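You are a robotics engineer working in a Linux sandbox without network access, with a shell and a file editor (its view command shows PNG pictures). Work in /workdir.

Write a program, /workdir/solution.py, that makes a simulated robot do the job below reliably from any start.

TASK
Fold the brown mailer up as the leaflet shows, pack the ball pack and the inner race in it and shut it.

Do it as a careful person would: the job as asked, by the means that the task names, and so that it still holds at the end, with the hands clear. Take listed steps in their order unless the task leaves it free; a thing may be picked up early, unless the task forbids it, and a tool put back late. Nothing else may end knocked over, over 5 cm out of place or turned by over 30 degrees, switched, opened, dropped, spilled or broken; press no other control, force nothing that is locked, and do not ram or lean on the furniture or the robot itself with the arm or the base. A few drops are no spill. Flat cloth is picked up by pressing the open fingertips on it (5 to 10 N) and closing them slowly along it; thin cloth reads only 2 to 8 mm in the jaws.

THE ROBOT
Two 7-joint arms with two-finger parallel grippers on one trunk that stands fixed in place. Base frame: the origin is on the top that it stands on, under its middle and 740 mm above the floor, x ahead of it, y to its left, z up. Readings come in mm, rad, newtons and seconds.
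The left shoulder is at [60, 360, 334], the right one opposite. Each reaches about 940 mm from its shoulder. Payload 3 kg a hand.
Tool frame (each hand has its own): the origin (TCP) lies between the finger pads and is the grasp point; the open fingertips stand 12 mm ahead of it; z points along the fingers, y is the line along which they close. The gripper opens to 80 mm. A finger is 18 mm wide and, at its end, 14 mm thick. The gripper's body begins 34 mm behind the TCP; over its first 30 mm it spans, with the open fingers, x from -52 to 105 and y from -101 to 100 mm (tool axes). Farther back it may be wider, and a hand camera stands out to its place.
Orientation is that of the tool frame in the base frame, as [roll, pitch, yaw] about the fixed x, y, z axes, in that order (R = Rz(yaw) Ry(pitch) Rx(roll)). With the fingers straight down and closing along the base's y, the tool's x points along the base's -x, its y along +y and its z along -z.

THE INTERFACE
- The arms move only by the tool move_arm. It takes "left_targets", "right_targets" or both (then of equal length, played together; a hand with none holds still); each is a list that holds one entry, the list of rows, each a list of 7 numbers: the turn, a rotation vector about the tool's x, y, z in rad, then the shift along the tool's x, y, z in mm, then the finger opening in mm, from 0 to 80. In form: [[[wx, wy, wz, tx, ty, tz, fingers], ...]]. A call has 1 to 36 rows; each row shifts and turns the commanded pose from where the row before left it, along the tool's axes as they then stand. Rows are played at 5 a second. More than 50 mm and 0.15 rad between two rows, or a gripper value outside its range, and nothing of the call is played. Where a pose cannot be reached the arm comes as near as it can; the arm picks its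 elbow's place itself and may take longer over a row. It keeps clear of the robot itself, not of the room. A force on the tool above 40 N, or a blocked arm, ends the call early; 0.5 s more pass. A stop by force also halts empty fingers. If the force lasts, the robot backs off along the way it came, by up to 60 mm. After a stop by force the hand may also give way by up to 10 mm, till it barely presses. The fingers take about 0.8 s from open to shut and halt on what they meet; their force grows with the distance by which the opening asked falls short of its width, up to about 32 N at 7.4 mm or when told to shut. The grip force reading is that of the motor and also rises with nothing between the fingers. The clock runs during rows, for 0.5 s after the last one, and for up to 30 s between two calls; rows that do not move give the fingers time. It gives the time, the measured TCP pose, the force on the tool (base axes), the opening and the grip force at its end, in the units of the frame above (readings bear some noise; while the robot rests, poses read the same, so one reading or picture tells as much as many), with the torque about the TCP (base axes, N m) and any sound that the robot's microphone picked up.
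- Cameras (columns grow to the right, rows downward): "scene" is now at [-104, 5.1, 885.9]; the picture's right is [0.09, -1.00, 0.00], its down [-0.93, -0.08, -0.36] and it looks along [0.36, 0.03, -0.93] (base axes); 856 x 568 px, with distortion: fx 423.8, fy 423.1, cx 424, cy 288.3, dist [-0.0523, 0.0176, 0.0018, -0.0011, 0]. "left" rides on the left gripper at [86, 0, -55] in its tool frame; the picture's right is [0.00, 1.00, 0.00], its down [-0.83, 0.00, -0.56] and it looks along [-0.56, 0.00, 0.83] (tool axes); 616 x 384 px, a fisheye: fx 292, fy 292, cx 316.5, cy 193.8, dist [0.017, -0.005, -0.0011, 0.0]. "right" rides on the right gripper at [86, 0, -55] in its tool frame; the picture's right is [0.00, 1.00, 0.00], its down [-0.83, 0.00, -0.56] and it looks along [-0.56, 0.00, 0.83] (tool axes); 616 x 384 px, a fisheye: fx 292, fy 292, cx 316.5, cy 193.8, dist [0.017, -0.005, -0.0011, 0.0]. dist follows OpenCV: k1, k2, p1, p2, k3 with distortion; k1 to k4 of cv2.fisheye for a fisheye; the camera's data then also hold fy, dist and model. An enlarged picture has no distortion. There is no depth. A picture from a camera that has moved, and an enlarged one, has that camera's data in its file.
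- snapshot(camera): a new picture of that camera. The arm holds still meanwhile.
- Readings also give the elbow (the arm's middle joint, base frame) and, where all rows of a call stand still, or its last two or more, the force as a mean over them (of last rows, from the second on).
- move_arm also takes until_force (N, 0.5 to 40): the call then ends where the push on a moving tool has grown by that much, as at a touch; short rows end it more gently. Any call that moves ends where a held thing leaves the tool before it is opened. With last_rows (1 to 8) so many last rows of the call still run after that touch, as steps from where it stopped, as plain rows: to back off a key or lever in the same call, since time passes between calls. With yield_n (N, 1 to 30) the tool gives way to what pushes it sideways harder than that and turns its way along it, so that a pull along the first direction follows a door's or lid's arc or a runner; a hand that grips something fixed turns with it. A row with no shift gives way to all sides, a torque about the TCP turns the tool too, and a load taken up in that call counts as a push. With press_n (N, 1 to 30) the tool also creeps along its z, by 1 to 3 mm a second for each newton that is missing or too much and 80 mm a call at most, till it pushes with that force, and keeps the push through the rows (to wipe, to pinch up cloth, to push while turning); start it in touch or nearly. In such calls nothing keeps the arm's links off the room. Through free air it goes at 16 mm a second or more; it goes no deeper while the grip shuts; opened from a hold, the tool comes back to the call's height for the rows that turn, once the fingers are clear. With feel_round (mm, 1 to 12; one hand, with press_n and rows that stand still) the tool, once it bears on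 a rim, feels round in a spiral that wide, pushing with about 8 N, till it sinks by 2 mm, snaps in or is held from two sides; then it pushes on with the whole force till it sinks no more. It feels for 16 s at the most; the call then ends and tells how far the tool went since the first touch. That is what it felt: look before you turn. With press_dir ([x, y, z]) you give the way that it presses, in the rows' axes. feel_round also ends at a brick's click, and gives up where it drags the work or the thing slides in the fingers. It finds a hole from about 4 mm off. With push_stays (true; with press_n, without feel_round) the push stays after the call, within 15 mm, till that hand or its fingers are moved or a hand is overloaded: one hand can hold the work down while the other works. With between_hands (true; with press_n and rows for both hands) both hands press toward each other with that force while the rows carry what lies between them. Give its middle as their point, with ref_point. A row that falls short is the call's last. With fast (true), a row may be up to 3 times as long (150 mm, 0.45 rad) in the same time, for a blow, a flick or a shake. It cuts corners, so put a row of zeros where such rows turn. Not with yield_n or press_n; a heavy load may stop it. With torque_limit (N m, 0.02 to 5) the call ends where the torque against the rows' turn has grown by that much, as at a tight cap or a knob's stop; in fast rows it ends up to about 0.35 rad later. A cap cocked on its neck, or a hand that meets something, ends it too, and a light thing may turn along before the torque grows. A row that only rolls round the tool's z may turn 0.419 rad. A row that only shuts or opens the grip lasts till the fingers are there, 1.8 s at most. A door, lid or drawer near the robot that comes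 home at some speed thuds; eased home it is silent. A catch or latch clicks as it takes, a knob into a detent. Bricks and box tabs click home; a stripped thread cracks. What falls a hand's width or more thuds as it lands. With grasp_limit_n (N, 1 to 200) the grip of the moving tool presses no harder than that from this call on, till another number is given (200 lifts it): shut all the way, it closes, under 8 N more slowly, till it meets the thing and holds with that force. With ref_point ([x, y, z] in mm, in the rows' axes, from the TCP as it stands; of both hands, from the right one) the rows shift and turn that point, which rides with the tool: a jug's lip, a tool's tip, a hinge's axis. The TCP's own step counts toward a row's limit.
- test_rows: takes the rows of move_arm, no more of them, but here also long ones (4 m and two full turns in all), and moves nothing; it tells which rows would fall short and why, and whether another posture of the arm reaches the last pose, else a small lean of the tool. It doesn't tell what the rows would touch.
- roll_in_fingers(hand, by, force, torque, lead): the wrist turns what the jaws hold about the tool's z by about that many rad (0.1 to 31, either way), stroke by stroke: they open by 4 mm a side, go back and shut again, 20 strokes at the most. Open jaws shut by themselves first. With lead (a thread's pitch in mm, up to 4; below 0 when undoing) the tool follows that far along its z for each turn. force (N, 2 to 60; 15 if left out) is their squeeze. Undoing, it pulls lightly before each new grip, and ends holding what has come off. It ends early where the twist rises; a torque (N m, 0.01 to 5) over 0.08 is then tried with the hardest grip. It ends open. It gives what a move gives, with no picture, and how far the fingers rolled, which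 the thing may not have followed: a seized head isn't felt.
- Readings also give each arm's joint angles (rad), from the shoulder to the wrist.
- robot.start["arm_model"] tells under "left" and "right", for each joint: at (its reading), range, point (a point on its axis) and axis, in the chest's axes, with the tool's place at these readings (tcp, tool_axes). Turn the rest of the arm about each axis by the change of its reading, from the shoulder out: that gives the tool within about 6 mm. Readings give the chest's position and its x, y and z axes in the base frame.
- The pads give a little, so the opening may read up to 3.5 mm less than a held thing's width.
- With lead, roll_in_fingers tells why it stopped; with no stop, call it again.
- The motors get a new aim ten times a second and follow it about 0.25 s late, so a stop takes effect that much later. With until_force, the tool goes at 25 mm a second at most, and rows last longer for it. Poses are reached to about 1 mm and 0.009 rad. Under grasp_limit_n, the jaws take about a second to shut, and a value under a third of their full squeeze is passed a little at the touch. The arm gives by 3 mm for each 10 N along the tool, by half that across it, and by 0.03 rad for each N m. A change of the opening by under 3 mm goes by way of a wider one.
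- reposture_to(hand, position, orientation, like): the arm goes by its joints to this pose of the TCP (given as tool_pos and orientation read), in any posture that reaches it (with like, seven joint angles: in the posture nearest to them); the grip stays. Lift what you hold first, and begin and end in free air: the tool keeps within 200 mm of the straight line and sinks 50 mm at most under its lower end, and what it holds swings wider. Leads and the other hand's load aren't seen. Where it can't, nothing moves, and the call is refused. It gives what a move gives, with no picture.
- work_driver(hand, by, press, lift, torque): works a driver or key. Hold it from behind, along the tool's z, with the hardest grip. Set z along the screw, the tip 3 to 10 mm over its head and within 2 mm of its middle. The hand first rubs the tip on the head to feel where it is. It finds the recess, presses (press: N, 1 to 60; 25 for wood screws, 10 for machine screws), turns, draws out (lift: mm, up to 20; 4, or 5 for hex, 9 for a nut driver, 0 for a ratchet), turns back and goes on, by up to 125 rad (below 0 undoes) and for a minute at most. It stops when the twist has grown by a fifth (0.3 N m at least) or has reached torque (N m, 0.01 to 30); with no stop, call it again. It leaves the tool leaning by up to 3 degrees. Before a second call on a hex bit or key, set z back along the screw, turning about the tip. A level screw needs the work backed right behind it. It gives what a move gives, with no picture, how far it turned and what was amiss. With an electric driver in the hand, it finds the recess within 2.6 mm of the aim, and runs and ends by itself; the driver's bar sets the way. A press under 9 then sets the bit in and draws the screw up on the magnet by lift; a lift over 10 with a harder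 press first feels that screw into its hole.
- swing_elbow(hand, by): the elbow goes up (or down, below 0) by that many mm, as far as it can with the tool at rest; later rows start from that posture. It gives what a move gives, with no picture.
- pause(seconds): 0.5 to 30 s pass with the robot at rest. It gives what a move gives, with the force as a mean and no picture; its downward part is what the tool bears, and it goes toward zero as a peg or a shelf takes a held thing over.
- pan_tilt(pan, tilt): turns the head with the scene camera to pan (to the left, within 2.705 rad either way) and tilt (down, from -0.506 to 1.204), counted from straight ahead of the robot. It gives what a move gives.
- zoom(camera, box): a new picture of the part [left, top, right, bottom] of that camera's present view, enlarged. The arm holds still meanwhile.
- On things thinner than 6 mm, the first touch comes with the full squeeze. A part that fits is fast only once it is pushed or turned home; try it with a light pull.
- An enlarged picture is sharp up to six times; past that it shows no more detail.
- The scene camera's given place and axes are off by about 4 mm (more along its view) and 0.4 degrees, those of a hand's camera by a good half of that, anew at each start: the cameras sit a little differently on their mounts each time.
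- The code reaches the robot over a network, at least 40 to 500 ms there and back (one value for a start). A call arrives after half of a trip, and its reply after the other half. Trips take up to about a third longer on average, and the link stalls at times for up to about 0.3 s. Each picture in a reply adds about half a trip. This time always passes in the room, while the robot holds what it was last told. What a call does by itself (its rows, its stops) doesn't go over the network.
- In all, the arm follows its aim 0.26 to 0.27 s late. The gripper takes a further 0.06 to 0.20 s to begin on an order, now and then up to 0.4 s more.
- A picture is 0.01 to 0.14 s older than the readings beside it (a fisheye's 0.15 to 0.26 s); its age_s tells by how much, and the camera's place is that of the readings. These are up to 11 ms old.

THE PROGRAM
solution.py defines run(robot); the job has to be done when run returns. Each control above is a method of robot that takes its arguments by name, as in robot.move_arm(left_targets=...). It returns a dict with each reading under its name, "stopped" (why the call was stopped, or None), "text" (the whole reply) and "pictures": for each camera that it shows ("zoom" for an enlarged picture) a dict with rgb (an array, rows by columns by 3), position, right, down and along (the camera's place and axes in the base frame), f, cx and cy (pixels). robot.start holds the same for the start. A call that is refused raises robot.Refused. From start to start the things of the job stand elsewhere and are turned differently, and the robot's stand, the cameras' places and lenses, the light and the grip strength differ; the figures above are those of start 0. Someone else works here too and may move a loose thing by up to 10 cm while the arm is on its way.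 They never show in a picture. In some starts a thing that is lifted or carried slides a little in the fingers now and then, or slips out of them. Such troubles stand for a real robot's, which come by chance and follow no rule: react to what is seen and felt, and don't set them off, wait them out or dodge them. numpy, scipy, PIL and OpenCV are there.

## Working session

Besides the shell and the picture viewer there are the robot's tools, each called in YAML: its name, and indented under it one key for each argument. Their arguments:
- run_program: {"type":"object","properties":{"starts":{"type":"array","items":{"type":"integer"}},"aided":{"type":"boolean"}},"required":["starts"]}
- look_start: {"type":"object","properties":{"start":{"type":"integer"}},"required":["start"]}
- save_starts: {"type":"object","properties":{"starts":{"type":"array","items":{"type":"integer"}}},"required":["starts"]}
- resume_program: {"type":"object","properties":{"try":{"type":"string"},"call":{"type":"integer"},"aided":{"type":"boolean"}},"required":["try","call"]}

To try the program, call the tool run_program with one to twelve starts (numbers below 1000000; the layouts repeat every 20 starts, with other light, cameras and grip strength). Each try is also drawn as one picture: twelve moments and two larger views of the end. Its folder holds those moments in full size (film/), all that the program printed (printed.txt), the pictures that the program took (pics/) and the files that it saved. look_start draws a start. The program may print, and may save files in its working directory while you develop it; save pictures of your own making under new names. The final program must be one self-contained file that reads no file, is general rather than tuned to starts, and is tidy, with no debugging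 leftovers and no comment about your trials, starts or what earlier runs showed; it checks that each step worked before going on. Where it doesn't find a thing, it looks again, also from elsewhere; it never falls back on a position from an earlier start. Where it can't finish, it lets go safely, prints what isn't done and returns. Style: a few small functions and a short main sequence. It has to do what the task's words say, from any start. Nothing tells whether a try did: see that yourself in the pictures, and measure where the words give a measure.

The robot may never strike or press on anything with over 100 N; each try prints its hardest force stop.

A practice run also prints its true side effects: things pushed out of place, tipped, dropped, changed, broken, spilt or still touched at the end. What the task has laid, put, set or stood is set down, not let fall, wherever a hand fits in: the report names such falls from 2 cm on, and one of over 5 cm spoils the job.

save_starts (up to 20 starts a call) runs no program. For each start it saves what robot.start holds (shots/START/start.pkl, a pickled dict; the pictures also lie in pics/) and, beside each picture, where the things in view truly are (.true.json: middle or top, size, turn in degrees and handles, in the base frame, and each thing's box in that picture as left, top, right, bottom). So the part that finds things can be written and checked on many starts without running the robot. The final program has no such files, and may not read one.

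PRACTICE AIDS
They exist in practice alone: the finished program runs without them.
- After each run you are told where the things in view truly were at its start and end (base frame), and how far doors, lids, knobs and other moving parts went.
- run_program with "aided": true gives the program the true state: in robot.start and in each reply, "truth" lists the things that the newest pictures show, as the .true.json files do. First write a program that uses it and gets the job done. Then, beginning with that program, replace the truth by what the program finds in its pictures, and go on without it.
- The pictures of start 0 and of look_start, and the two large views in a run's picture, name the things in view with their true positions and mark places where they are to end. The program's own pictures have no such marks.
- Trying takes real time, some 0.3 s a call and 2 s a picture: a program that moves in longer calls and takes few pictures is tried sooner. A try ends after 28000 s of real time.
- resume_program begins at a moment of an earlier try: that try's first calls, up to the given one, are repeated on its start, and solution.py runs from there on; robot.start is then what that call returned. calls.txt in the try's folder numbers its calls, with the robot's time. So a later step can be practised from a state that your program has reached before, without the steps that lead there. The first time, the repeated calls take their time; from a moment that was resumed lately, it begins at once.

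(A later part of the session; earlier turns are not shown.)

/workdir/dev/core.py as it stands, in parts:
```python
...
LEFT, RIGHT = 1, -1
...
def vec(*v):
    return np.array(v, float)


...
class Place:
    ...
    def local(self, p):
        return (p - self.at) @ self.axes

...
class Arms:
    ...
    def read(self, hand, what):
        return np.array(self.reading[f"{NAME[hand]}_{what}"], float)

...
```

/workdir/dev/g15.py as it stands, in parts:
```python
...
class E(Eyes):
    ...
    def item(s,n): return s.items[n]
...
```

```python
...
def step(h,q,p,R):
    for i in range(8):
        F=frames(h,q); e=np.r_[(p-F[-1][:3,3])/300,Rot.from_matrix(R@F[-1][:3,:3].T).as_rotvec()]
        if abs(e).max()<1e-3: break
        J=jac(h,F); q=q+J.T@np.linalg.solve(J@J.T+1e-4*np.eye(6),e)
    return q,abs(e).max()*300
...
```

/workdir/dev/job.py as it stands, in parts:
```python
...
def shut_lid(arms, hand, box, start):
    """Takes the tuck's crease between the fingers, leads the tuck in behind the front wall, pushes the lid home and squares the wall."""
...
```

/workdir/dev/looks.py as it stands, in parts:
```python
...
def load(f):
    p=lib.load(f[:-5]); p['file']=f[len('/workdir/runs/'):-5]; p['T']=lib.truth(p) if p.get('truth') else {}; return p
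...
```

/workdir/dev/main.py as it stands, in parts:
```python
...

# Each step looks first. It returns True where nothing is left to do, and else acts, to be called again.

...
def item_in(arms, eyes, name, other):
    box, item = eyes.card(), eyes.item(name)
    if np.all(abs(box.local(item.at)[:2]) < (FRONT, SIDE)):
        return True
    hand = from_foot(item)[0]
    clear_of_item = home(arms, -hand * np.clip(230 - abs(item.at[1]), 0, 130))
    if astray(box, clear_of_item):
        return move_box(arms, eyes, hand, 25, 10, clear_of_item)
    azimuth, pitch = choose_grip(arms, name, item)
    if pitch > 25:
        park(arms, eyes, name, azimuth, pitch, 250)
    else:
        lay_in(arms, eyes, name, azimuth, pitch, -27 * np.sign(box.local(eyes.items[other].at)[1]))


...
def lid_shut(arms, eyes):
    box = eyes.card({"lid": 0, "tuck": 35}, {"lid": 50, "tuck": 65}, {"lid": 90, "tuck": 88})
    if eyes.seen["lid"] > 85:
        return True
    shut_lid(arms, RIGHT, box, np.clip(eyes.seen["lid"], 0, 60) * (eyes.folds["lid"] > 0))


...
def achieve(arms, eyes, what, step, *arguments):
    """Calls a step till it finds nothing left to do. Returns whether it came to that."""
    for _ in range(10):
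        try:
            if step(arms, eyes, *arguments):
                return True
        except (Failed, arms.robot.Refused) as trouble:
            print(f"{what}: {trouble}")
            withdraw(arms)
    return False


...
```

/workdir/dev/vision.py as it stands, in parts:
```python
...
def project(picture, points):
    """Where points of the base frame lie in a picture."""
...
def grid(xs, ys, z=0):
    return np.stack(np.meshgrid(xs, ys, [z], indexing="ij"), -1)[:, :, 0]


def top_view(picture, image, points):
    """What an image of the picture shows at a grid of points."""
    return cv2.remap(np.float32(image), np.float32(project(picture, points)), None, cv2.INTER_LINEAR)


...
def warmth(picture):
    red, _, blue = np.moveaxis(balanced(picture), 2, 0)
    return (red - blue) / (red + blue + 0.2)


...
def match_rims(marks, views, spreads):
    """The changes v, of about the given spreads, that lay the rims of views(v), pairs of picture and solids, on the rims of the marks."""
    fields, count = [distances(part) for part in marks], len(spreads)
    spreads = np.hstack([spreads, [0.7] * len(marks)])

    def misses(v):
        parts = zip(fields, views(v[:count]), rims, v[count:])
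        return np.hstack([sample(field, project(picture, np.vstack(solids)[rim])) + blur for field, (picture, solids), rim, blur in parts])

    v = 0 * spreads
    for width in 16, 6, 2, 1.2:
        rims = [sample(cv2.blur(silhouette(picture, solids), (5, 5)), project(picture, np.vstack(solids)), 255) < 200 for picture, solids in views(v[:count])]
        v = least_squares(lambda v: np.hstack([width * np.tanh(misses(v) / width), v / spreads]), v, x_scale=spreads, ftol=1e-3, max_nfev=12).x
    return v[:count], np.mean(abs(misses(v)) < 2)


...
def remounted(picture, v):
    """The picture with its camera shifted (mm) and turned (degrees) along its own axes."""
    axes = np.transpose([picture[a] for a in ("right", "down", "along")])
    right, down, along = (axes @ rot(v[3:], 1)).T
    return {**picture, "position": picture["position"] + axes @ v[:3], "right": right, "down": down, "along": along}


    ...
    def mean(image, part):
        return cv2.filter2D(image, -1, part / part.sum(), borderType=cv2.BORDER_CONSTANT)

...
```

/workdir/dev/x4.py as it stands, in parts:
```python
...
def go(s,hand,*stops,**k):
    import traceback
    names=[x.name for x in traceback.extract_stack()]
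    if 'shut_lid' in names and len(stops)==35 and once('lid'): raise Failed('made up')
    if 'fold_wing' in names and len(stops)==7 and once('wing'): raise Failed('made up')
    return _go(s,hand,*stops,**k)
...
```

```bash
cd /workdir/dev; for s in 76 84; do echo "#### $s"; awk '/== pack the inner race/,/== turn the box/' ../runs/060_start$s/log.txt | grep -n "==\|ITEM\|CARD\|PRINT\|FAULT\|limit\|lay_in\|carry" | sed 's/ \[[-0-9.,]*\]//; s/  */ /g' | cut -c1-170 | awk '/== pack the ball pack/,0' | head -50; done
```

```text
#### 76
63:== pack the ball pack
65: CARD [337.7 -0.8] 1.5 err [-0.3 -0.8 0.5] share 0.00 front75 back92 lbe84 rbe84 lfe84 rfe84 lou90 lto82 lin98 rou90 rto82 rin98
67: ITEM ball pack [311.3 332.4] 3 err [ 0.3 -0.6] -178.0
68: FAULT near ball pack
69:369 930 repo carry:856 l p[313.4,332.6,151.9] F[0,0,0] g69.5 | lt83 lo90 lfe90 li96 lbe90 F89 B91 rt81 ri99 @338,0,2 y271 t0
70:370 931 move carry:858 l p[313.7,331.2,101.1] F[1,-1,0] g79.6 | lt83 lo90 lfe90 li96 lbe90 F89 B91 ri99 rt81 @338,0,2 y271 t0
72: ITEM ball pack [312.1 329.6] 3 err [ 1.1 -3.4] -178.0
73:373 935 move carry:858 l p[313.9,328.8,45.5] F[1,-1,0] g79.6 | lo90 lfe90 lt83 li96 lbe90 F89 B91 ri99 rfe90 @338,0,2 y271 t0
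75: ITEM ball pack [312.8 330.1] 3 err [ 1.8 -2.9] -178.0
76:376 937 move carry:860 l p[314.8,329.0,46.6] F[0,0,0] g79.6 | lo90 lfe90 lt83 li96 lbe90 F89 B91 ri99 rfe90 @338,0,2 y271 t0
77:377 939 move carry:861 l p[316.1,329.7,21.9] F[0,0,0] g79.6 | lo90 lfe90 lbe90 li96 lt83 F89 B91 ri99 rfe90 @338,0,2 y271 t0
78:378 941 move carry:863 l p[315.7,329.7,22.0] F[0,0,0] g37.5 G22 | lo90 lfe90 lbe90 li96 lt83 F89 B91 ri99 rfe90 @338,0,2 y271 t0
79:379 943 move carry:867 l p[338.7,212.5,35.8] F[-1,0,-2] g37.5 G22 | lo90 lbe90 li96 lt83 lfe90 B91 F89 ri99 rbe90 @338,0,2 y271 t0
80:380 945 move carry:868 l p[340.7,213.8,25.1] F[2,-1,10]T0.30 g37.4 G22 | lo90 lbe90 li96 lfe90 lt83 B91 F89 ri99 rbe90 @338,0,2 y271 t0
81:381 947 move carry:870 l p[340.6,214.0,24.9] F[0,0,0] g44.8 | lo90 lbe90 li96 lfe90 lt83 B91 F89 ri99 rbe90 @338,0,2 y271 t0
82:382 949 move lay_in:1154 l p[339.8,215.4,89.9] F[0,0,-1] g79.3 | lt83 lo90 lbe90 li96 lfe90 B91 F89 rt81 ri99 @338,0,2 y271 t0
83:383 951 move lay_in:1156 l p[337.8,280.8,19.7] F[0,0,0] g0.0 G17 | lo90 lbe90 lfe90 li96 lt83 B91 F89 ri99 rbe90 @338,0,2 y271 t0
84:384 954 move lay_in:1156 l p[338.7,202.3,20.3] F[0,0,0] g0.0 G17 | lo90 lbe90 li96 lfe90 lt83 B91 F89 ri99 rbe90 @338,0,2 y271 t0
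85:385 956 move lay_in:1156 l p[338.2,264.3,169.7] F[0,0,0] g0.0 G17 | lt83 lo90 li96 lbe90 lfe90 B91 F89 rt81 ri99 @338,0,2 y271 t0
86:386 958 repo lay_in:1157 l p[539.9,385.2,490.7] F[0,0,0] g0.0 | @338,0,2 y271 t0
88: CARD [337.7 -0.8] 1.5 err [-0.3 -0.8 0.5] share 0.00 front76 back92 lbe84 rbe84 lfe84 rfe84 lou90 lto82 lin98 rou90 rto82 rin98
90: ITEM ball pack [337.2 169.4] 0 err [ 0.2 -0.6] -180.0
101: CARD [335.2 -62.3] 0.3 err [ 0.2 -1.3 0.3] share 0.00 front80 back92 lbe84 rbe84 lfe84 rfe84 lou90 lto82 lin98 rou90 rto82 rin98
103: ITEM ball pack [337.2 169.4] 0 err [ 0.2 -0.6] -180.0
104:400 987 repo carry:856 l p[338.4,169.5,151.3] F[0,0,-1] g70.3 | lt83 lo90 li96 lbe90 lfe90 B91 F89 rt81 ri99 @335,-61,2 y270 t0
105:401 989 move carry:858 l p[337.9,169.1,100.8] F[0,0,0] g79.9 | lt83 lo90 li96 lbe90 lfe90 B91 F89 rt81 ri99 @335,-61,2 y270 t0
107: ITEM ball pack [336.9 167.2] -0 err [-0.1 -2.8] -180.0
108:404 992 move carry:858 l p[337.6,167.6,44.5] F[0,-1,-1] g79.9 | lo90 lt83 lbe90 li96 lfe90 B91 F89 ri99 rt81 @335,-61,2 y270 t0
110: ITEM ball pack [338.2 167.4] -1 err [ 1.2 -2.6] -180.0
111:407 994 move carry:860 l p[338.5,167.7,44.6] F[0,0,-1] g79.9 | lo90 lt83 lbe90 li96 lfe90 B91 F89 ri99 rt81 @335,-61,2 y270 t0
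112:408 996 move carry:861 l p[339.3,167.5,21.5] F[0,-1,0] g79.9 | lo90 lbe90 li96 lfe90 lt83 B91 F89 ri99 rbe90 @335,-61,2 y270 t0
113:409 998 move carry:863 l p[339.3,167.5,21.6] F[-1,0,-1] g38.5 G22 | lo90 lbe90 li96 lfe90 lt83 B91 F89 ri99 rbe90 @335,-61,2 y270 t0
114:410 1002 move carry:867 l p[321.1,-89.5,47.7] F[-1,0,-1] g38.6 G21 | F89 ri99 rfe90 rt81 ro90 B91 rbe90 li96 lfe90 lt83 lo90 @335,-61,2 y270 t0
115:411 1004 move carry:868 l p[322.1,-90.7,44.6] F[2,1,14]T0.21 g37.6 G20 | F89 ri99 rfe90 rt81 ro90 rbe90 B91 li96 lfe90 lt83 lo90 @335,-61,2 y270 t0
116:412 1007 move carry:870 l p[322.2,-90.7,44.6] F[0,0,-1] g45.3 | F89 ri99 rfe90 rt81 ro90 rbe90 B91 li96 lfe90 lt83 lo90 @335,-61,2 y270 t0
117:413 1010 move lay_in:895 l p[395.2,-121.3,319.1] F[1,1,0] g45.3 | rt81 rbe90 ri99 B91 ro90 lt83 rfe90 F89 @335,-61,2 y270 t0
118:414 1012 repo lay_in:896 l p[540.1,385.4,489.9] F[0,0,0] g45.3 | @335,-61,2 y270 t0
120: CARD [335.2 -62.3] 0.3 err [ 0.2 -1.3 0.3] share 0.00 front77 back92 lbe84 rbe84 lfe84 rfe84 lou90 lto82 lin98 rou90 rto82 rin98
122: ITEM ball pack [332.9 -94.6] 0 err [10.9 -3.6] -180.0
123:== fold the right wing
125: CARD [335.2 -62.4] 0.3 err [ 0.2 -1.4 0.3] share 0.00 front80 back92 lbe84 rbe84 lfe84 rfe84 lou90 lto82 lin98 rou90 rto82 rin98 rwi-1
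136: FAULT wing
137: PRINT right hand: made up
146: CARD [335.5 -0.3] 0.4 err [ 0.5 -1.3 0.4] share 0.00 front77 back91 lbe84 rbe84 lfe84 rfe84 lou90 lto82 lin98 rou90 rto82 rin98 rwi65
166: CARD [335.8 0. ] 0.3 err [-0.2 -1. 0.3] share 0.00 front76 back90 lbe84 rbe84 lfe84 rfe84 lou90 lto82 lin98 rou90 rto82 rin98 rwi88
167:== fold the left wing
169: CARD [335.9 0. ] 0.3 err [-0.1 -1. 0.3] share 0.00 front77 back90 lbe84 rbe84 lfe84 rfe84 lou90 lto82 lin98 rou90 rto82 rin98 rwi88 lwi-0
171:457 1119 move grip_front_w:672 r p[269.5,-7.7,55.4] F[1,0,4]T0.17 g53.0 stopped in row 14 (right hand): the force on the tool passed its limit at 4 | F89 rfe90 ri99 r
172:458 1122 move grip_front_w:672 r p[269.6,-6.3,53.4] F[0,0,7]T0.22 g53.0 stopped in row 13 (right hand): the force on the tool passed its limit at 4 | F89 rfe90 ri98 l
173:459 1125 move grip_front_w:672 r p[272.1,-6.3,53.7] F[0,-1,5]T0.15 g57.3 stopped in row 12 (right hand): the force on the tool passed its limit at 4 | F89 rfe90 ri98 
#### 84
80:== pack the ball pack
82: CARD [298.8 62.4] -0.0 err [-1.2 1.4 -0. ] share 0.00 front81 back91 lbe84 rbe84 lfe84 rfe84 lou90 lto82 lin98 rou90 rto82 rin98
84: ITEM ball pack [306.4 346. ] -97 err [-0.6 1. ] -97.0
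95: CARD [297.6 -0.5] 0.3 err [-0.4 0.5 0.3] share 0.00 front75 back91 lbe84 rbe84 lfe84 rfe84 lou90 lto82 lin98 rou90 rto82 rin98
97: ITEM ball pack [306.4 346. ] 83 err [-0.6 1. ] -97.0
98: FAULT near ball pack
99:402 1103 repo carry:856 l p[308.0,346.0,151.6] F[0,1,0] g70.2 | lt82 lo90 lbe90 li97 lfe90 B90 F89 rt82 ri98 @298,-1,2 y270 t0
100:403 1105 move carry:858 l p[308.9,346.6,102.3] F[0,0,0] g80.4 | lt82 lo90 lbe90 li97 lfe90 B90 F89 ri98 rt82 @298,-1,2 y270 t0
102: ITEM ball pack [307.5 344.9] -97 err [ 0.5 -0.1] -97.0
103:406 1109 move carry:858 l p[310.4,345.5,47.8] F[0,0,0] g80.4 | lo90 lt82 lbe90 li97 lfe90 B90 F89 ri98 rbe90 @298,-1,2 y270 t0
105: ITEM ball pack [307.2 344.9] -97 err [ 0.2 -0.1] -97.0
106:409 1113 move carry:860 l p[310.4,345.5,47.9] F[0,0,0] g80.4 | lo90 lt82 lbe90 li97 lfe90 B90 F89 ri98 rbe90 @298,-1,2 y270 t0
107:410 1115 move carry:861 l p[311.0,345.7,22.6] F[0,0,-1] g80.4 | lo90 lbe90 lt82 lfe90 li97 B90 F89 ri98 rbe90 @298,-1,2 y270 t0
108:411 1117 move carry:863 l p[311.1,345.5,23.0] F[-1,-1,1] g54.1 G43 | lo90 lbe90 lt82 lfe90 li97 B90 F89 ri98 rbe90 @298,-1,2 y270 t0
109:412 1120 move carry:867 l p[299.0,214.6,35.6] F[1,0,-1] g54.1 G43 | lo90 lbe90 li97 lt82 lfe90 B90 F89 ri98 rbe90 @298,-1,2 y270 t0
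110:413 1122 move carry:868 l p[301.5,215.2,26.2] F[4,1,16]T0.44 g53.8 G41 | lo90 lbe90 li97 lfe90 lt82 B90 F89 ri98 rbe90 @298,-1,2 y270 t0
111:414 1125 move carry:870 l p[301.3,215.2,26.2] F[0,0,0] g60.7 | lo90 lbe90 li97 lfe90 lt82 B90 F89 ri98 rbe90 @298,-1,2 y270 t0
112:415 1127 move lay_in:1154 l p[299.9,215.1,91.3] F[0,0,-1] g79.7 | lt82 lo90 li97 lbe90 lfe90 B90 F89 rt82 ri98 @298,-1,2 y270 t0
113:416 1131 move lay_in:1156 l p[299.6,280.9,19.9] F[0,0,0] g0.0 G33 | lo90 lbe90 lfe90 li97 lt82 B90 F89 ri98 rbe90 @298,-1,2 y270 t0
114:417 1134 move lay_in:1156 l p[300.0,203.1,20.1] F[0,0,0] g0.0 G33 | lo90 lbe90 li97 lfe90 lt82 B90 F89 ri98 rbe90 @298,-1,2 y270 t0
115:418 1137 move lay_in:1156 l p[300.0,243.1,94.6] F[0,0,0] g0.0 G34 | lt82 lo90 lbe90 li97 lfe90 B90 F89 rt82 ri98 @298,-1,2 y270 t0
116:419 1138 move lay_in:1156 l p[300.5,262.6,169.8] F[0,0,-1] g0.0 G34 | lt82 lo90 li97 lbe90 lfe90 B90 F89 rt82 ri98 @298,-1,2 y270 t0
117:420 1142 repo lay_in:1157 l p[539.9,385.7,489.9] F[0,0,0] g0.0 | @298,-1,2 y270 t0
119: CARD [297.5 -0.4] 0.3 err [-0.5 0.6 0.3] share 0.00 front74 back91 lbe84 rbe84 lfe84 rfe84 lou90 lto82 lin98 rou90 rto82 rin98
121: ITEM ball pack [302.2 163.8] -89 err [-0.8 0.8] -90.0
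132: CARD [299.7 -66.8] 0.3 err [-0.3 1.2 0.3] share 0.00 front79 back91 lbe84 rbe84 lfe84 rfe84 lou90 lto82 lin98 rou90 rto82 rin98
134: ITEM ball pack [302.1 163.7] -90 err [-0.9 0.7] -90.0
135:434 1176 repo carry:856 l p[303.1,163.5,151.7] F[1,0,0] g70.0 | lt82 lo90 li97 lbe90 lfe90 B90 F89 rt82 ri98 @300,-68,2 y270 t0
136:435 1178 move carry:858 l p[303.8,163.3,101.3] F[0,0,0] g79.7 | lt82 lo90 li97 lbe90 lfe90 B90 F89 rt82 ri98 @300,-68,2 y270 t0
138: ITEM ball pack [304. 161.9] -90 err [ 1. -1.1] -90.0
139:438 1183 move carry:858 l p[305.2,162.0,46.1] F[0,0,0] g79.7 | lo90 lt82 lbe90 li97 lfe90 B90 F89 ri98 rt82 @300,-68,2 y270 t0
141: ITEM ball pack [302.8 162.6] -90 err [-0.2 -0.4] -90.0
142:441 1186 move carry:860 l p[303.8,163.3,46.2] F[0,-1,1] g79.7 | lo90 lt82 lbe90 li97 lfe90 B90 F89 ri98 rt82 @300,-68,2 y270 t0
143:442 1188 move carry:861 l p[303.8,162.5,21.3] F[0,1,0] g79.7 | lo90 lbe90 li97 lfe90 lt82 B90 F89 ri98 rbe90 @300,-68,2 y270 t0
144:443 1190 move carry:863 l p[303.8,162.5,21.3] F[1,0,0] g56.6 G42 | lo90 lbe90 li97 lfe90 lt82 B90 F89 ri98 rbe90 @300,-68,2 y270 t0
145:444 1195 move carry:867 l p[284.2,-93.9,46.7] F[0,0,0] g56.6 G42 | F89 ri98 rfe90 rt82 ro90 B90 rbe90 li97 lfe90 lt82 lo90 @300,-68,2 y270 t0
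146:445 1197 move carry:868 l p[286.4,-95.3,44.4] F[2,0,14] g55.4 G38 | F89 ri98 rfe90 rt82 ro90 B90 rbe90 li97 lfe90 lt82 lo90 @300,-68,2 y270 t0
147:446 1200 move carry:870 l p[286.3,-95.4,44.4] F[0,0,0] g63.2 | F89 ri98 rfe90 rt82 ro90 B90 rbe90 li97 lfe90 lt82 lo90 @300,-69,2 y270 t0
148:447 1203 move lay_in:895 l p[359.7,-125.7,320.0] F[0,0,1] g63.2 | rt82 rbe90 B90 ri98 ro90 lt82 rfe90 F89 @300,-69,2 y270 t0
149:448 1206 repo lay_in:896 l p[539.0,385.9,490.0] F[0,0,-1] g63.2 | @300,-69,2 y270 t0
151: CARD [299.6 -67.8] 0.4 err [-0.4 1.2 0.4] share 0.00 front79 back91 lbe84 rbe84 lfe84 rfe84 lou90 lto82 lin98 rou90 rto82 rin98
153: ITEM ball pack [298.5 -98.1] -80 err [11.5 -2.1] -84.0
154:== fold the right wing
156: CARD [299.5 -67.8] 0.4 err [-0.5 1.2 0.4] share 0.00 front80 back91 lbe84 rbe84 lfe84 rfe84 lou90 lto82 lin98 rou90 rto82 rin98 rwi0
167: FAULT wing
168: PRINT right hand: made up
177: CARD [298. 0.7] 0.1 err [-1. 0.7 0.1] share 0.00 front75 back91 lbe84 rbe84 lfe84 rfe84 lou90 lto82 lin98 rou90 rto82 rin98 rwi66
197: CARD [299. 0.] 0.2 err [-1. 1. 0.2] share 0.00 front77 back91 lbe84 rbe84 lfe84 rfe84 lou90 lto82 lin98 rou90 rto82 rin98 rwi95
198:== fold the left wing
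200: CARD [299.1 0. ] 0.2 err [-0.9 1. 0.2] share 0.00 front76 back91 lbe84 rbe84 lfe84 rfe84 lou90 lto82 lin98 rou90 rto82 rin98 rwi95 lwi-1
```

```bash
cd /workdir/dev; cat looks.py; cat v8.py; OMP_NUM_THREADS=1 python v8.py 060 2>&1 | tail -40
```

```text
import glob,json,sys
from vision import *
import lib
def load(f):
    p=lib.load(f[:-5]); p['file']=f[len('/workdir/runs/'):-5]; p['T']=lib.truth(p) if p.get('truth') else {}; return p
def run_looks(d): return [load(f) for f in sorted(glob.glob(d+'/look*.json'))]
RUNS=sorted(glob.glob('/workdir/runs/05[01]_start*'))
def sheet(ims,cols,w,out='/workdir/pics/m.png'):
    ims=[cv2.resize(np.ascontiguousarray(i),(w,int(w*ims[0].shape[0]/ims[0].shape[1])),interpolation=cv2.INTER_AREA) for i in ims]
    ims+=[ims[0]*0]*(-len(ims)%cols); lib.save(out,np.vstack([np.hstack(ims[i:i+cols]) for i in range(0,len(ims),cols)]))
def true_box(p):
    B=lib.fitbox(p,lib.PIV); return Place(B.o[0],B.o[1],np.degrees(np.arctan2(B.R[1,0],B.R[0,0]))+180)
TN={'front wall':'front','back wall':'back','lid':'lid','tuck flap':'tuck'}
for n,s in (('left',1),('right',-1)):
    TN.update({n+' front ear':('front ear',s),n+' back ear':('back ear',s),n+' outer wall':('outer',s),n+' wall top':('top',s),n+' inner wall':('inner',s),n+' lid wing':('wing',s)})
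def true_folds(p): return {TN[n]:t['now'] for n,t in p['T'].items() if n in TN}
def err(b,t): return np.r_[(b.at-t.at)[:2],(b.heading-t.heading+180)%360-180]
np.set_printoptions(precision=1,suppress=True,linewidth=200)
_run_looks=run_looks
def run_looks(d):
    L=_run_looks(d); known={}
    for p in L:
        known.update({n:t for n,t in p['T'].items() if n in TN}); p['K']=dict(known)
    return L
def true_folds(p): return {TN[n]:t['now'] for n,t in p.get('K',p['T']).items() if n in TN}
from looks import *
from eyes import *
import sys
for d in sorted(glob.glob('/workdir/runs/%s_start*'%sys.argv[1])):
    for p in run_looks(d):
        if 'item_below' in p['tag']:
            for name in FINDERS:
                t=p['T'].get(name)
                if t and np.hypot(*(np.array(t['centre'])-p['position'])[:2])<150:
                    q=remounted(p,np.array(p['state']['mounts'].get(p['camera'],[0]*6),float))
                    s,pl=FINDERS[name](q,Place(*t['centre'][:2],0),140); s2,_=FINDERS[name](q,Place(t['centre'][0]+170,t['centre'][1],0),140) ; s3,_=FINDERS[name](q,Place(t['centre'][0]-170,t['centre'][1],0),140)
                    print(p['file'],name,'z%.0f'%p['position'][2],'%.2f'%s,(pl.at-t['centre'])[:2],'false %.2f %.2f'%(s2,s3))
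060_start74/look045 inner race z173 1.32 [-2.  -0.5] false 0.26 0.04
060_start74/look046 inner race z118 0.12 [-0.5  1. ] false -0.00 -0.00
060_start74/look049 inner race z172 1.28 [-2.  -0.5] false 0.24 0.04
060_start74/look050 inner race z117 -0.00 [-140. -140.] false -0.00 -0.00
060_start74/look053 inner race z172 1.36 [-2.  -0.5] false 0.27 0.04
060_start74/look054 inner race z117 -0.00 [-140. -140.] false -0.00 -0.00
060_start74/look057 inner race z174 1.31 [-2.  -0.5] false 0.23 0.04
060_start74/look058 inner race z119 0.05 [-2.  -0.5] false -0.00 -0.00
060_start74/look061 inner race z171 1.27 [-2.  -0.5] false 0.21 0.05
060_start74/look062 inner race z118 -0.00 [-140. -140.] false -0.00 -0.00
060_start74/look065 inner race z174 1.27 [-2.  -0.5] false 0.28 0.05
060_start74/look066 inner race z118 -0.00 [-140. -140.] false -0.00 -0.00
060_start74/look069 inner race z174 1.31 [-2.  -0.5] false 0.25 0.05
060_start74/look070 inner race z119 -0.00 [-140. -140.] false -0.00 -0.00
060_start76/look008 inner race z202 0.99 [-2.  1.] false -0.00 0.01
060_start76/look009 inner race z147 0.87 [-2.   2.5] false 0.02 0.02
060_start76/look039 inner race z173 1.38 [-0.5 -2. ] false 0.12 0.04
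060_start76/look040 inner race z118 1.29 [-2. -2.] false 0.27 -0.00
060_start76/look043 inner race z199 0.90 [-2.  1.] false 0.04 0.03
060_start76/look044 inner race z144 0.61 [-2.  -0.5] false -0.00 0.04
060_start76/look047 inner race z171 1.39 [-0.5 -2. ] false 0.13 0.04
060_start76/look048 inner race z117 1.22 [-2. -2.] false 0.05 0.04
060_start76/look054 ball pack z187 0.73 [ 1.1 -3.4] false 0.00 0.00
060_start76/look055 ball pack z131 0.81 [ 1.8 -2.9] false 0.00 0.00
060_start76/look060 ball pack z172 0.96 [-0.1 -2.8] false 0.00 0.00
060_start76/look061 ball pack z116 0.88 [ 1.2 -2.6] false 0.00 0.00
060_start84/look008 inner race z203 0.82 [-0.5  2.5] false -0.00 0.03
060_start84/look009 inner race z148 0.80 [-0.5  4. ] false -0.00 0.01
060_start84/look012 ball pack z188 0.96 [-0.2 -0.9] false 0.00 0.00
060_start84/look013 ball pack z133 0.73 [-0.8 -0.3] false 0.00 0.00
060_start84/look042 inner race z188 1.09 [-3.5 -0.5] false 0.19 0.03
060_start84/look043 inner race z133 0.95 [-2. -2.] false -0.00 0.01
060_start84/look048 inner race z173 0.86 [-5.  -0.5] false 0.06 -0.00
060_start84/look049 inner race z117 0.68 [-2. -2.] false -0.00 -0.00
060_start84/look052 inner race z189 1.20 [-3.5 -0.5] false 0.22 0.02
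060_start84/look053 inner race z133 0.78 [-3.5 -2. ] false 0.17 0.02
060_start84/look061 ball pack z188 0.96 [ 0.5 -0.1] false 0.00 0.00
060_start84/look062 ball pack z133 0.77 [ 0.2 -0.1] false 0.00 0.00
060_start84/look067 ball pack z173 0.88 [ 1.  -1.1] false 0.00 0.00
060_start84/look068 ball pack z118 0.77 [-0.2 -0.4] false 0.00 0.00
```

View /workdir/runs/060_start74/look042.png

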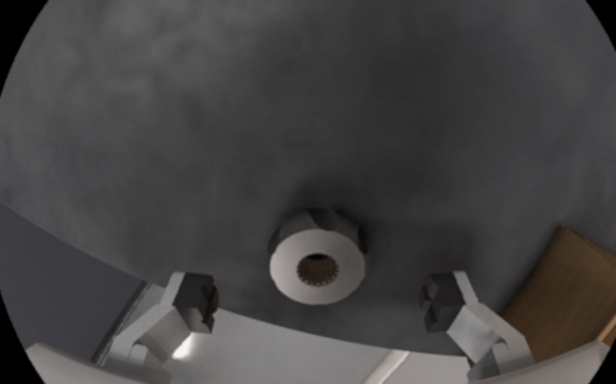

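```bash
cd /workdir/dev; cat > v10.py <<'E'
from looks import *
from eyes import *
for n in (41,42,46,45):
    p=load('/workdir/runs/060_start74/look%03d.json'%n)
    t=p['T']['inner race']; q=remounted(p,np.array(p['state']['mounts'].get(p['camera'],[0]*6),float))
    table = top_view(q, q["rgb"], grid(range(60, 380, 8), range(-480, 480, 8))).reshape(-1, 3)
    table = table[table.min(1) > 8]; n1=len(table)
    table = table[table.sum(1) <= np.percentile(table.sum(1), 45)]
    px=project(q,np.array(t['centre'])+vec(15,0,10)).astype(int)
    print(n,n1,np.median(table,0),p['rgb'][px[1],px[0]],warmth(q)[px[1],px[0]], np.median(p['rgb'][:150,200:400].reshape(-1,3),0))
E
python v10.py
```

```text
41 1881 [55.4 50.  45. ] [99 96 93] -0.06741884 [56. 54. 56.]
42 1230 [55.7 47.  36.5] [131 125 122] -0.1694067 [58. 57. 59.]
46 1216 [52.2 44.1 35.1] [127 122 120] -0.1622594 [55. 54. 55.]
45 1867 [57.9 52.  47.9] [107 104 100] -0.05641462 [58. 57. 58.]
```

```bash
cd /workdir/dev; cat > v11.py <<'E'
from looks import *
from eyes import *
import collections
rows=collections.defaultdict(list)
for d in sorted(glob.glob('/workdir/runs/0[56]*_start*')):
    for f in sorted(glob.glob(d+'/look*.json'))[::2]:
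        p=lib.load(f[:-5])
        table = top_view(p, p["rgb"], grid(range(60, 380, 8), range(-480, 480, 8))).reshape(-1, 3)
        table = table[table.min(1) > 8]
        if not len(table): print('empty',f,p['tag']); continue
        w=lambda c:(c[...,0]-c[...,2])/(c[...,0]+c[...,2])
        a=np.median(table[table.sum(1) <= np.percentile(table.sum(1), 45)],0)
        t2=table[w(table)<=np.percentile(w(table),25)+0.08]
        b=np.median(t2[t2.sum(1) <= np.percentile(t2.sum(1), 55)],0)
        rows[d[-11:],p['camera']].append((w(a),w(b),a.mean()/b.mean()))
for k,v in rows.items():
    v=np.array(v); print(k,len(v),'old %.2f..%.2f new %.2f..%.2f gain %.2f..%.2f'%(v[:,0].min(),v[:,0].max(),v[:,1].min(),v[:,1].max(),v[:,2].min(),v[:,2].max()))
E
OMP_NUM_THREADS=1 python v11.py | tail -75
```

```text
('052_start25', 'right') 2 old 0.05..0.05 new 0.05..0.05 gain 1.00..1.02
('052_start25', 'left') 1 old 0.02..0.02 new 0.01..0.01 gain 1.02..1.02
('052_start30', 'scene') 21 old -0.02..-0.01 new -0.02..-0.02 gain 0.97..1.04
('052_start30', 'right') 10 old -0.05..-0.05 new -0.05..-0.05 gain 0.95..1.03
('052_start30', 'left') 2 old -0.06..-0.05 new -0.06..-0.06 gain 0.95..0.96
('052_start33', 'scene') 24 old 0.03..0.05 new 0.03..0.04 gain 0.95..1.05
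('052_start33', 'right') 8 old 0.03..0.06 new 0.03..0.04 gain 0.94..1.04
('052_start33', 'left') 3 old -0.00..0.01 new -0.00..0.01 gain 0.95..1.27
('052_start41', 'scene') 6 old 0.02..0.02 new 0.02..0.02 gain 1.03..1.04
('052_start41', 'right') 9 old -0.04..-0.02 new -0.05..-0.04 gain 1.04..1.14
('055_start41', 'scene') 8 old 0.02..0.03 new 0.02..0.02 gain 0.99..1.03
('055_start41', 'right') 11 old -0.04..-0.03 new -0.04..-0.04 gain 0.99..1.06
('055_start41', 'left') 1 old -0.05..-0.05 new -0.05..-0.05 gain 1.01..1.01
('055_start44', 'scene') 19 old -0.01..0.00 new -0.01..-0.00 gain 0.96..1.02
('055_start44', 'right') 6 old -0.03..-0.01 new -0.03..-0.02 gain 0.96..1.04
('055_start44', 'left') 2 old 0.00..0.00 new -0.01..-0.00 gain 0.92..1.01
('055_start45', 'scene') 14 old -0.06..-0.03 new -0.06..-0.05 gain 0.92..1.03
('055_start45', 'right') 4 old -0.01..-0.00 new -0.01..-0.01 gain 0.99..1.02
('055_start45', 'left') 1 old -0.01..-0.01 new -0.02..-0.02 gain 1.02..1.02
('055_start48', 'scene') 22 old -0.01..-0.00 new -0.01..-0.00 gain 0.96..1.02
('055_start48', 'right') 6 old -0.01..0.00 new -0.01..-0.01 gain 0.96..1.03
('055_start48', 'left') 2 old -0.06..-0.01 new -0.07..-0.06 gain 0.89..1.10
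('055_start50', 'scene') 20 old -0.07..-0.06 new -0.07..-0.07 gain 0.97..1.02
('055_start50', 'right') 7 old -0.04..-0.03 new -0.04..-0.03 gain 0.96..1.02
('055_start50', 'left') 2 old -0.07..-0.03 new -0.06..-0.06 gain 0.94..0.97
('055_start52', 'scene') 21 old -0.06..-0.05 new -0.06..-0.05 gain 0.96..1.03
('055_start52', 'right') 5 old -0.06..-0.04 new -0.06..-0.05 gain 0.93..1.05
('055_start52', 'left') 3 old -0.07..0.06 new -0.07..-0.07 gain 0.88..0.99
('055_start55', 'scene') 19 old -0.01..0.00 new -0.01..-0.00 gain 0.96..1.04
('055_start55', 'right') 5 old -0.04..-0.03 new -0.04..-0.03 gain 0.97..1.03
('055_start55', 'left') 3 old -0.05..-0.03 new -0.05..-0.03 gain 0.88..1.02
('055_start57', 'scene') 8 old -0.03..-0.01 new -0.03..-0.02 gain 0.98..1.02
('055_start57', 'right') 11 old -0.04..-0.03 new -0.04..-0.04 gain 0.99..1.03
('055_start57', 'left') 1 old 0.00..0.00 new -0.01..-0.01 gain 1.01..1.01
('059_start60', 'scene') 21 old 0.04..0.05 new 0.04..0.04 gain 0.97..1.03
('059_start60', 'right') 5 old 0.05..0.06 new 0.04..0.05 gain 0.96..1.04
('059_start60', 'left') 4 old 0.02..0.09 new 0.01..0.02 gain 0.85..1.03
('059_start61', 'scene') 20 old -0.00..0.00 new -0.01..0.00 gain 0.97..1.03
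('059_start61', 'right') 5 old 0.01..0.02 new 0.01..0.02 gain 0.97..1.04
('059_start61', 'left') 3 old 0.02..0.08 new 0.02..0.03 gain 0.92..0.94
('059_start62', 'scene') 19 old 0.01..0.02 new 0.01..0.01 gain 0.95..1.02
('059_start62', 'right') 4 old -0.02..-0.01 new -0.02..-0.01 gain 0.93..1.04
('059_start62', 'left') 4 old -0.03..0.03 new -0.04..-0.02 gain 0.94..1.00
('059_start63', 'scene') 19 old 0.00..0.01 new 0.00..0.01 gain 0.96..1.03
('059_start63', 'right') 4 old -0.01..0.00 new -0.01..-0.00 gain 0.95..1.04
('059_start63', 'left') 5 old 0.05..0.07 new 0.05..0.05 gain 0.95..1.28
('059_start65', 'scene') 21 old -0.03..-0.02 new -0.03..-0.03 gain 0.97..1.02
('059_start65', 'right') 5 old -0.03..-0.01 new -0.03..-0.03 gain 0.98..1.04
('059_start65', 'left') 2 old -0.05..-0.01 new -0.05..-0.05 gain 0.94..1.01
('059_start66', 'scene') 21 old -0.05..-0.04 new -0.05..-0.05 gain 0.97..1.05
('059_start66', 'right') 6 old -0.07..-0.02 new -0.07..-0.07 gain 0.87..1.03
('059_start66', 'left') 2 old 0.00..0.02 new -0.04..-0.04 gain 0.80..0.93
('059_start67', 'scene') 20 old -0.08..-0.07 new -0.08..-0.07 gain 0.96..1.03
('059_start67', 'right') 4 old -0.11..-0.10 new -0.11..-0.11 gain 0.94..1.03
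('059_start67', 'left') 4 old 0.02..0.14 new 0.03..0.03 gain 0.91..1.00
('059_start69', 'scene') 20 old 0.04..0.05 new 0.04..0.04 gain 0.96..1.02
('059_start69', 'right') 5 old -0.00..0.03 new -0.00..0.00 gain 0.95..1.03
('059_start69', 'left') 4 old -0.02..0.06 new -0.03..-0.02 gain 0.86..1.03
('059_start71', 'scene') 19 old -0.01..-0.00 new -0.01..-0.01 gain 0.97..1.03
('059_start71', 'right') 6 old -0.10..-0.07 new -0.10..-0.09 gain 0.86..1.03
('059_start71', 'left') 2 old -0.01..-0.00 new -0.02..-0.01 gain 0.95..0.96
('059_start77', 'scene') 21 old -0.08..-0.07 new -0.08..-0.07 gain 0.97..1.04
('059_start77', 'right') 5 old -0.04..-0.03 new -0.04..-0.04 gain 0.98..1.04
('059_start77', 'left') 2 old -0.07..0.01 new -0.06..-0.06 gain 0.94..0.95
('060_start65', 'scene') 31 old -0.03..-0.01 new -0.03..-0.03 gain 0.97..1.02
('060_start65', 'right') 7 old -0.03..0.14 new -0.03..-0.03 gain 0.87..1.04
('060_start65', 'left') 3 old -0.05..0.03 new -0.05..-0.05 gain 0.94..1.01
('060_start74', 'scene') 22 old -0.02..-0.01 new -0.02..-0.01 gain 0.97..1.03
('060_start74', 'right') 13 old -0.01..0.12 new -0.01..0.00 gain 0.89..1.04
('060_start76', 'scene') 32 old -0.05..-0.04 new -0.05..-0.05 gain 0.96..1.03
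('060_start76', 'right') 6 old 0.02..0.05 new 0.02..0.02 gain 0.94..1.04
('060_start76', 'left') 4 old -0.01..0.03 new -0.01..-0.01 gain 0.95..1.03
('060_start84', 'scene') 38 old -0.03..-0.01 new -0.03..-0.03 gain 0.95..1.05
('060_start84', 'right') 5 old -0.01..0.25 new -0.01..0.02 gain 0.75..1.04
('060_start84', 'left') 5 old -0.00..0.15 new -0.01..0.01 gain 0.75..1.02
```

```bash
cd /workdir/dev; cp core.py core_v8.py; cp job.py job_v8.py; cp main.py main_v8.py; cp vision.py vision_v8.py
OMP_NUM_THREADS=1 python v11.py | grep empty | head; diff job_v7.py job.py | head -80; grep -n "Mean of empty" -r ../runs/060_start*/printed.txt | head
```

```text
89a90
>     arms.go(hand, (p, axes, 26), (p + slant / 7.1 * Z, axes, 0), step=1)
114a116,120
> 
> 
> def move_box(arms, eyes, hand, offset, tilt, *goals):
>     grip_front_wall(arms, eyes, hand, offset, tilt, *goals)
>     leave_at(arms, eyes, hand, *goals)
../runs/060_start84/printed.txt:2:
numpy/_core/fromnumeric.py:3860: RuntimeWarning: Mean of empty slice.
```

```bash
cd /workdir/dev; grep -n "grip_front\|==\|PRINT" ../runs/059_start65/log.txt | sed 's/ \[[-0-9.,]*\]//; s/  */ /g; s/the force on the tool//' | cut -c1-220 | head -40; echo; for s in 60 61 62 63 66 67 69 71 77; do awk '/== turn the blank round/,/== raise the back/' ../runs/059_start$s/log.txt | grep "grip_front\|CARD" | sed -n '1p;4,6p' | sed 's/ \[[-0-9.,]*\]//; s/  */ /g; s/the force on the tool//' | cut -c1-150; done
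```

```text
1:== find the mailer
17:== move the inner race aside
37:== move the ball pack aside
52: PRINT move the ball pack aside: what a hand held has slipped out
59:== raise the front wall
83:== turn the blank round
86:73 144 repo grip_front_w:653 r p[361.8,-3.6,185.1] F[0,0,0] g0.0 | F54 @276,-46,2 y91 t0
87:74 146 move grip_front_w:654 r p[352.7,-5.2,35.1] F[0,0,0] g56.3 | F54 @276,-46,2 y91 t0
88:75 148 move grip_front_w:655 r p[352.4,-3.6,39.2] F[-2,0,11]T0.19 g2.7 G44 | F90 @296,-44,2 y91 t0
89:76 149 move grip_front_w:657 r p[352.1,-4.1,39.0] F[0,0,4]T0.17 g2.7 G44 | F90 @296,-45,2 y91 t0
97:== raise the back wall
125:== fold the left ears in
132:113 275 repo grip_front_w:653 r p[327.8,129.9,321.3] F[-1,0,0] g71.7 | B96 lbe-37 F50 rbe-37 @271,73,2 y272 t0
133:114 279 move grip_front_w:654 r p[191.8,41.2,35.6] F[0,0,0] g55.6 | F50 B96 rbe-37 @271,73,2 y272 t0
134:115 280 move grip_front_w:655 r p[193.4,43.5,41.6] F[1,0,16]T0.18 g2.3 G43 | F89 B92 rbe-36 lbe-36 @250,74,2 y272 t0
135:116 281 move grip_front_w:657 r p[193.1,41.9,42.0] F[-1,-1,0]T0.15 g2.3 G44 | F89 B92 rbe-36 lbe-36 @249,72,2 y272 t0
158:== fold the right ears in
165:144 353 repo grip_front_w:653 l p[371.8,-59.4,319.8] F[1,0,0] g0.0 | rbe-36 B88 F54 lbe86 lfe85 @309,5,2 y273 t0
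166:145 357 move grip_front_w:654 l p[229.7,23.8,36.0] F[0,1,0] g56.2 | F54 lfe85 lbe86 B88 rbe-36 @309,5,2 y273 t0
167:146 359 move grip_front_w:655 l p[230.6,22.5,40.7] F[0,-2,14]T0.60 g2.5 G44 | F89 lfe85 lbe86 B88 rbe-36 @289,2,2 y273 t0
168:147 360 move grip_front_w:657 l p[229.7,24.0,40.7] F[0,0,0] g2.5 G44 | F89 lfe85 lbe86 B88 rbe-36 @288,4,2 y273 t0
191:== lock the left side wall
194:171 422 repo grip_front_w:653 r p[363.5,60.0,320.4] F[-1,1,1] g0.0 | lbe86 B89 lfe85 rbe82 F54 rfe85 @303,1,2 y269 t0
195:172 426 move grip_front_w:654 r p[222.3,-62.3,38.6] F[1,1,0] g56.2 | rfe85 F54 rbe82 B89 lfe85 lbe86 @303,1,2 y269 t0
196:173 429 move grip_front_w:655 r p[222.2,-62.5,42.4] F[2,2,3]T0.26 g2.5 G44 stopped in row 4 (right hand):  passed its limit at 40 | rfe85 F90 rbe82 B88 lfe85 lbe86 @280,0,2 y269 t0
197:174 430 move grip_front_w:655 r p[221.6,-62.3,42.2] F[0,0,1]T0.17 g2.5 G44 stopped in row 4 (right hand):  passed its limit at 40 | rfe85 F89 rbe82 B88 lfe85 lbe86 @279,1,2 y269 t0
198:175 431 move grip_front_w:655 r p[221.3,-63.2,42.2] F[-1,0,1]T0.21 g2.5 G44 stopped in row 4 (right hand):  passed its limit at 40 | rfe85 F89 rbe82 B88 lfe85 lbe86 @279,-1,2 y269 t0
199: PRINT lock the left side wall: stopped in row 4 (right hand):  passed its limit at 40 N (the readings are from after the stop); the commanded pose is now the measured one
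206:181 446 repo grip_front_w:653 r p[347.2,59.4,320.4] F[0,1,0] g69.9 | lbe86 B88 lfe85 rbe82 F54 rfe85 @289,1,2 y271 t0
207:182 450 move grip_front_w:654 r p[210.7,-66.6,38.3] F[0,1,0] g56.3 | rfe85 F54 rbe82 B88 lfe85 lbe86 @289,1,2 y271 t0
208:183 452 move grip_front_w:655 r p[212.3,-65.5,42.8] F[0,1,2]T0.21 g2.5 G44 stopped in row 4 (right hand):  passed its limit at 40 | rfe85 F89 rbe82 B87 lfe85 lbe86 @268,2,2 y271 t0
209:184 453 move grip_front_w:655 r p[210.5,-65.7,42.8] F[0,0,0] g2.5 G44 stopped in row 4 (right hand):  passed its limit at 40 | rfe85 F88 rbe82 B87 lfe85 lbe86 @266,2,2 y271 t0
210:185 454 move grip_front_w:655 r p[210.8,-65.7,42.6] F[1,1,1]T0.17 g2.4 G44 stopped in row 3 (right hand):  passed its limit at 40 | rfe85 F88 rbe82 B87 lfe85 lbe86 @267,2,2 y271 t0
211: PRINT lock the left side wall: stopped in row 3 (right hand):  passed its limit at 40 N (the readings are from after the stop); the commanded pose is now the measured one
218:191 470 repo grip_front_w:653 r p[331.9,60.3,319.9] F[0,1,0] g69.6 | lbe86 B87 lfe85 rbe82 F54 rfe85 @276,4,2 y273 t0
219:192 474 move grip_front_w:654 r p[198.3,-64.3,39.4] F[0,0,1] g55.3 | rfe85 F54 rbe82 B87 lfe85 lbe86 @276,4,2 y273 t0
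220:193 476 move grip_front_w:655 r p[198.7,-64.2,44.0] F[2,2,14]T0.38 g2.4 G44 | rfe85 F89 rbe82 B87 lfe85 lbe86 @252,4,2 y273 t0
221:194 477 move grip_front_w:657 r p[197.6,-64.9,43.7] F[-1,0,7]T0.26 g2.4 G44 | rfe85 F89 rbe82 B87 lfe85 lbe86 @251,3,2 y273 t0
238: PRINT left hand: stopped in row 9 (left hand): the arm was blocked (forearm on something outside); the commanded pose is now the measured one
241: PRINT lock the left side wall: stopped in row 2 (left hand): the arm was blocked (forearm on something outside); the commanded pose is now the measured one

 CARD [342.7 10. ] -179.5 err [ 0.7 -1. -0.5] share 0.00 front57
70 164 move grip_front_w:655 r p[419.2,54.0,39.0] F[0,1,8] g2.9 G22 | F91 @363,13,2 y91 t1
71 165 move grip_front_w:657 r p[419.4,53.7,39.5] F[1,1,4] g2.9 G22 | F90 @363,13,2 y91 t0
 CARD [302.5 46.4] 0.9 err [-0.5 -1.6 -0.1] share 0.00 front47
 CARD [346.2 -18.4] 175.3 err [ 1.2 -1.4 0.3] share 0.00 front56
64 132 move grip_front_w:655 r p[426.9,19.2,40.4] F[-1,2,7]T0.20 g2.8 G32 | F92 @367,-18,3 y85 t3
65 133 move grip_front_w:657 r p[426.9,18.8,41.7] F[0,2,2]T0.21 g2.8 G32 | F89 @367,-18,2 y85 t0
 CARD [305. 49.6] 1.4 err [ 1. -0.4 0.4] share 0.00 front50
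 CARD [340.6 20.3] 178.5 err [-0.4 0.3 -0.5] share 0.00 front55
80 174 move grip_front_w:655 r p[418.5,62.2,36.1] F[0,0,7] g2.7 G27 | F90 @361,20,2 y89 t0
81 174 move grip_front_w:657 r p[418.5,62.2,36.1] F[0,1,8] g2.7 G27 | F90 @361,20,2 y89 t0
 CARD [302.4 53.2] 1.0 err [-0.6 0.2 0. ] share 0.00 front47
 CARD [337.1 -29.2] 179.2 err [1.1 0.8 0.2] share 0.00 front56
80 176 move grip_front_w:655 r p[414.4,14.1,39.8] F[-1,0,11] g2.6 G39 | F90 @357,-29,2 y90 t0
81 177 move grip_front_w:657 r p[414.4,12.6,39.8] F[0,0,3]T0.22 g2.6 G39 | F89 @357,-30,2 y89 t0
 CARD [306. 54.3] 0.9 err [ 1. 1.3 -0.1] share 0.00 front49
 CARD [320.2 -1.5] 172.0 err [-0.8 0.5 -0. ] share 0.00 front57
42 95 move grip_front_w:655 r p[398.0,33.0,40.8] F[-2,-1,11]T0.21 g2.9 G35 | F89 @335,-2,2 y82 t0
43 96 move grip_front_w:657 r p[398.6,31.3,40.9] F[0,0,1] g2.7 G35 | F90 @336,-4,2 y81 t0
 CARD [301.1 52.1] 0.4 err [-0.9 0.1 0.4] share 0.00 front48
 CARD [340.6 -20.6] -179.4 err [ 1.6 0.4 -0.4] share 0.00 front56
71 161 move grip_front_w:655 r p[415.2,23.6,38.2] F[-1,1,10]T0.20 g2.6 G37 | F90 @359,-19,2 y91 t0
72 162 move grip_front_w:657 r p[415.5,22.2,38.0] F[-1,-1,4]T0.23 g2.6 G37 | F89 @359,-20,2 y91 t0
 CARD [304.3 51.6] 1.0 err [1.3 0.6 0. ] share 0.00 front47
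 CARD [336.6 -60.9] -179.1 err [-0.4 1.1 -0.1] share 0.00 front56
48 116 move grip_front_w:655 r p[411.2,-17.3,38.9] F[-1,1,9]T0.19 g2.8 G33 | F90 @355,-60,2 y91 t0
49 117 move grip_front_w:657 r p[411.2,-17.7,38.9] F[-1,1,3]T0.25 g2.8 G33 | F89 @355,-60,2 y91 t0
 CARD [302.4 50.8] 0.8 err [-0.6 0.8 -0.2] share 0.00 front46
 CARD [328.9 28.7] 179.1 err [1.9 0.7 0.1] share 0.00 front56
42 96 move grip_front_w:655 r p[405.4,72.0,39.2] F[0,1,9]T0.19 g2.5 G40 | F90 @348,29,2 y90 t0
43 97 move grip_front_w:657 r p[405.4,70.1,39.3] F[0,0,3]T0.22 g2.5 G40 | F90 @348,28,2 y89 t0
 CARD [303.3 51.4] 1.1 err [1.3 0.4 0.1] share 0.00 front52
 CARD [340.6 17.7] -177.2 err [ 1.6 -1.3 -0.2] share 0.00 front55
64 134 move grip_front_w:655 r p[414.8,64.4,38.6] F[-2,0,12]T0.16 g2.6 G41 | F90 @360,22,2 y93 t0
65 135 move grip_front_w:657 r p[415.1,64.0,38.7] F[0,1,5]T0.40 g2.6 G41 | F89 @360,22,2 y92 t0
 CARD [302.4 46.8] 0.7 err [ 1.4 -1.2 -0.3] share 0.00 front50
```

```bash
cd /workdir/dev; python - <<'E'
import re
def sub(f,a,b):
    s=open(f).read(); assert s.count(a)==1,(f,a,s.count(a)); open(f,'w').write(s.replace(a,b))
sub('job.py','''    arms.go(hand, (p, axes, 26), (p + slant / 7.1 * Z, axes, 0), step=1)
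''','''    with suppress(Failed):
        arms.go(hand, *[(p + k * slant / 40 * Z, axes, 0) for k in range(4)], jolts=0)
''')
sub('vision.py','''    table = table[table.sum(1) <= np.percentile(table.sum(1), 45)]
''','''    tint = table[:, 0] / (table[:, 0] + table[:, 2])
    table = table[tint <= np.percentile(tint, 25) + 0.04]
    table = table[table.sum(1) <= np.percentile(table.sum(1), 55)]
''')
sub('vision.py','''    return v[:count], np.mean(abs(misses(v)) < 2)
''','''    return v[:count], np.mean([*abs(misses(v)) < 2, False])
''')
sub('main.py','''-27 * np.sign(box.local(eyes.items[other].at)[1]))''','''-27 * np.sign(box.local(eyes.item(other).at)[1]))''')
sub('main.py','''    if eyes.seen["lid"] > 85:
        return True
    shut_lid(arms, RIGHT, box, np.clip(eyes.seen["lid"], 0, 60) * (eyes.folds["lid"] > 0))
''','''    lid = eyes.seen["lid"] if eyes.folds["lid"] else 0
    if lid > 85:
        return True
    if 25 < lid < 60:  # the fingers would push the box away
        return False
    shut_lid(arms, RIGHT, box, np.clip(lid, 0, 60))
''')
sub('main.py','''# Each step looks first. It returns True where nothing is left to do, and else acts, to be called again.''','''# Each step looks first. It returns True where nothing is left to do, False where it can do nothing, and else acts, to be called again.''')
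sub('main.py','''            if step(arms, eyes, *arguments):
                return True
''','''            done = step(arms, eyes, *arguments)
            if done is not None:
                return done
''')
E
cat v9.py | head -30; OMP_NUM_THREADS=1 python v8.py 060 2>&1 | head -15; OMP_NUM_THREADS=1 python v8.py 059 2>&1 | awk '{print $1,$2,$3,$4,$5}' | sort -k5 -n | head -8
```

```text
from looks import *
from eyes import *
import sys
for d in sorted(glob.glob('/workdir/runs/%s_start*'%sys.argv[1]))[int(sys.argv[2])::2]:
    out=[]
    for p in run_looks(d):
        if 'ears_in' in p['tag'] and p['camera']!='scene':
            hand=1 if p['camera']=='left' else -1
            q=remounted(p,np.array(p['state']['mounts'].get(p['camera'],[0]*6),float)); folds=eval(p['state']['folds']); box=Place(*p['state']['box'])
            f=[find_card(q,{**folds,('front ear',hand):a,('back ear',hand):b},box)[:2] for a in (84,0) for b in (84,-35)]
            top=max(x[0] for x in f); out.append('%s %s %.2f'%(p['camera'][0],[int(x[0]-top) for x in f],max(f)[1]))
    print(d[-7:],' ; '.join(out),flush=True)
Traceback (most recent call last):
  File "/workdir/dev/v8.py", line 1, in <module>
    from looks import *
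  File "/workdir/dev/looks.py", line 2, in <module>
    from vision import *
  File "/workdir/dev/vision.py", line 125
    return v[:count], np.mean([*abs(misses(v)) < 2, False])
                                               ^
SyntaxError: invalid syntax
File "/workdir/dev/looks.py", line 2, in
File "/workdir/dev/v8.py", line 1, in
File "/workdir/dev/vision.py", line 125 
SyntaxError: invalid syntax  
Traceback (most recent call last):
^    
from looks import * 
from vision import * 
```

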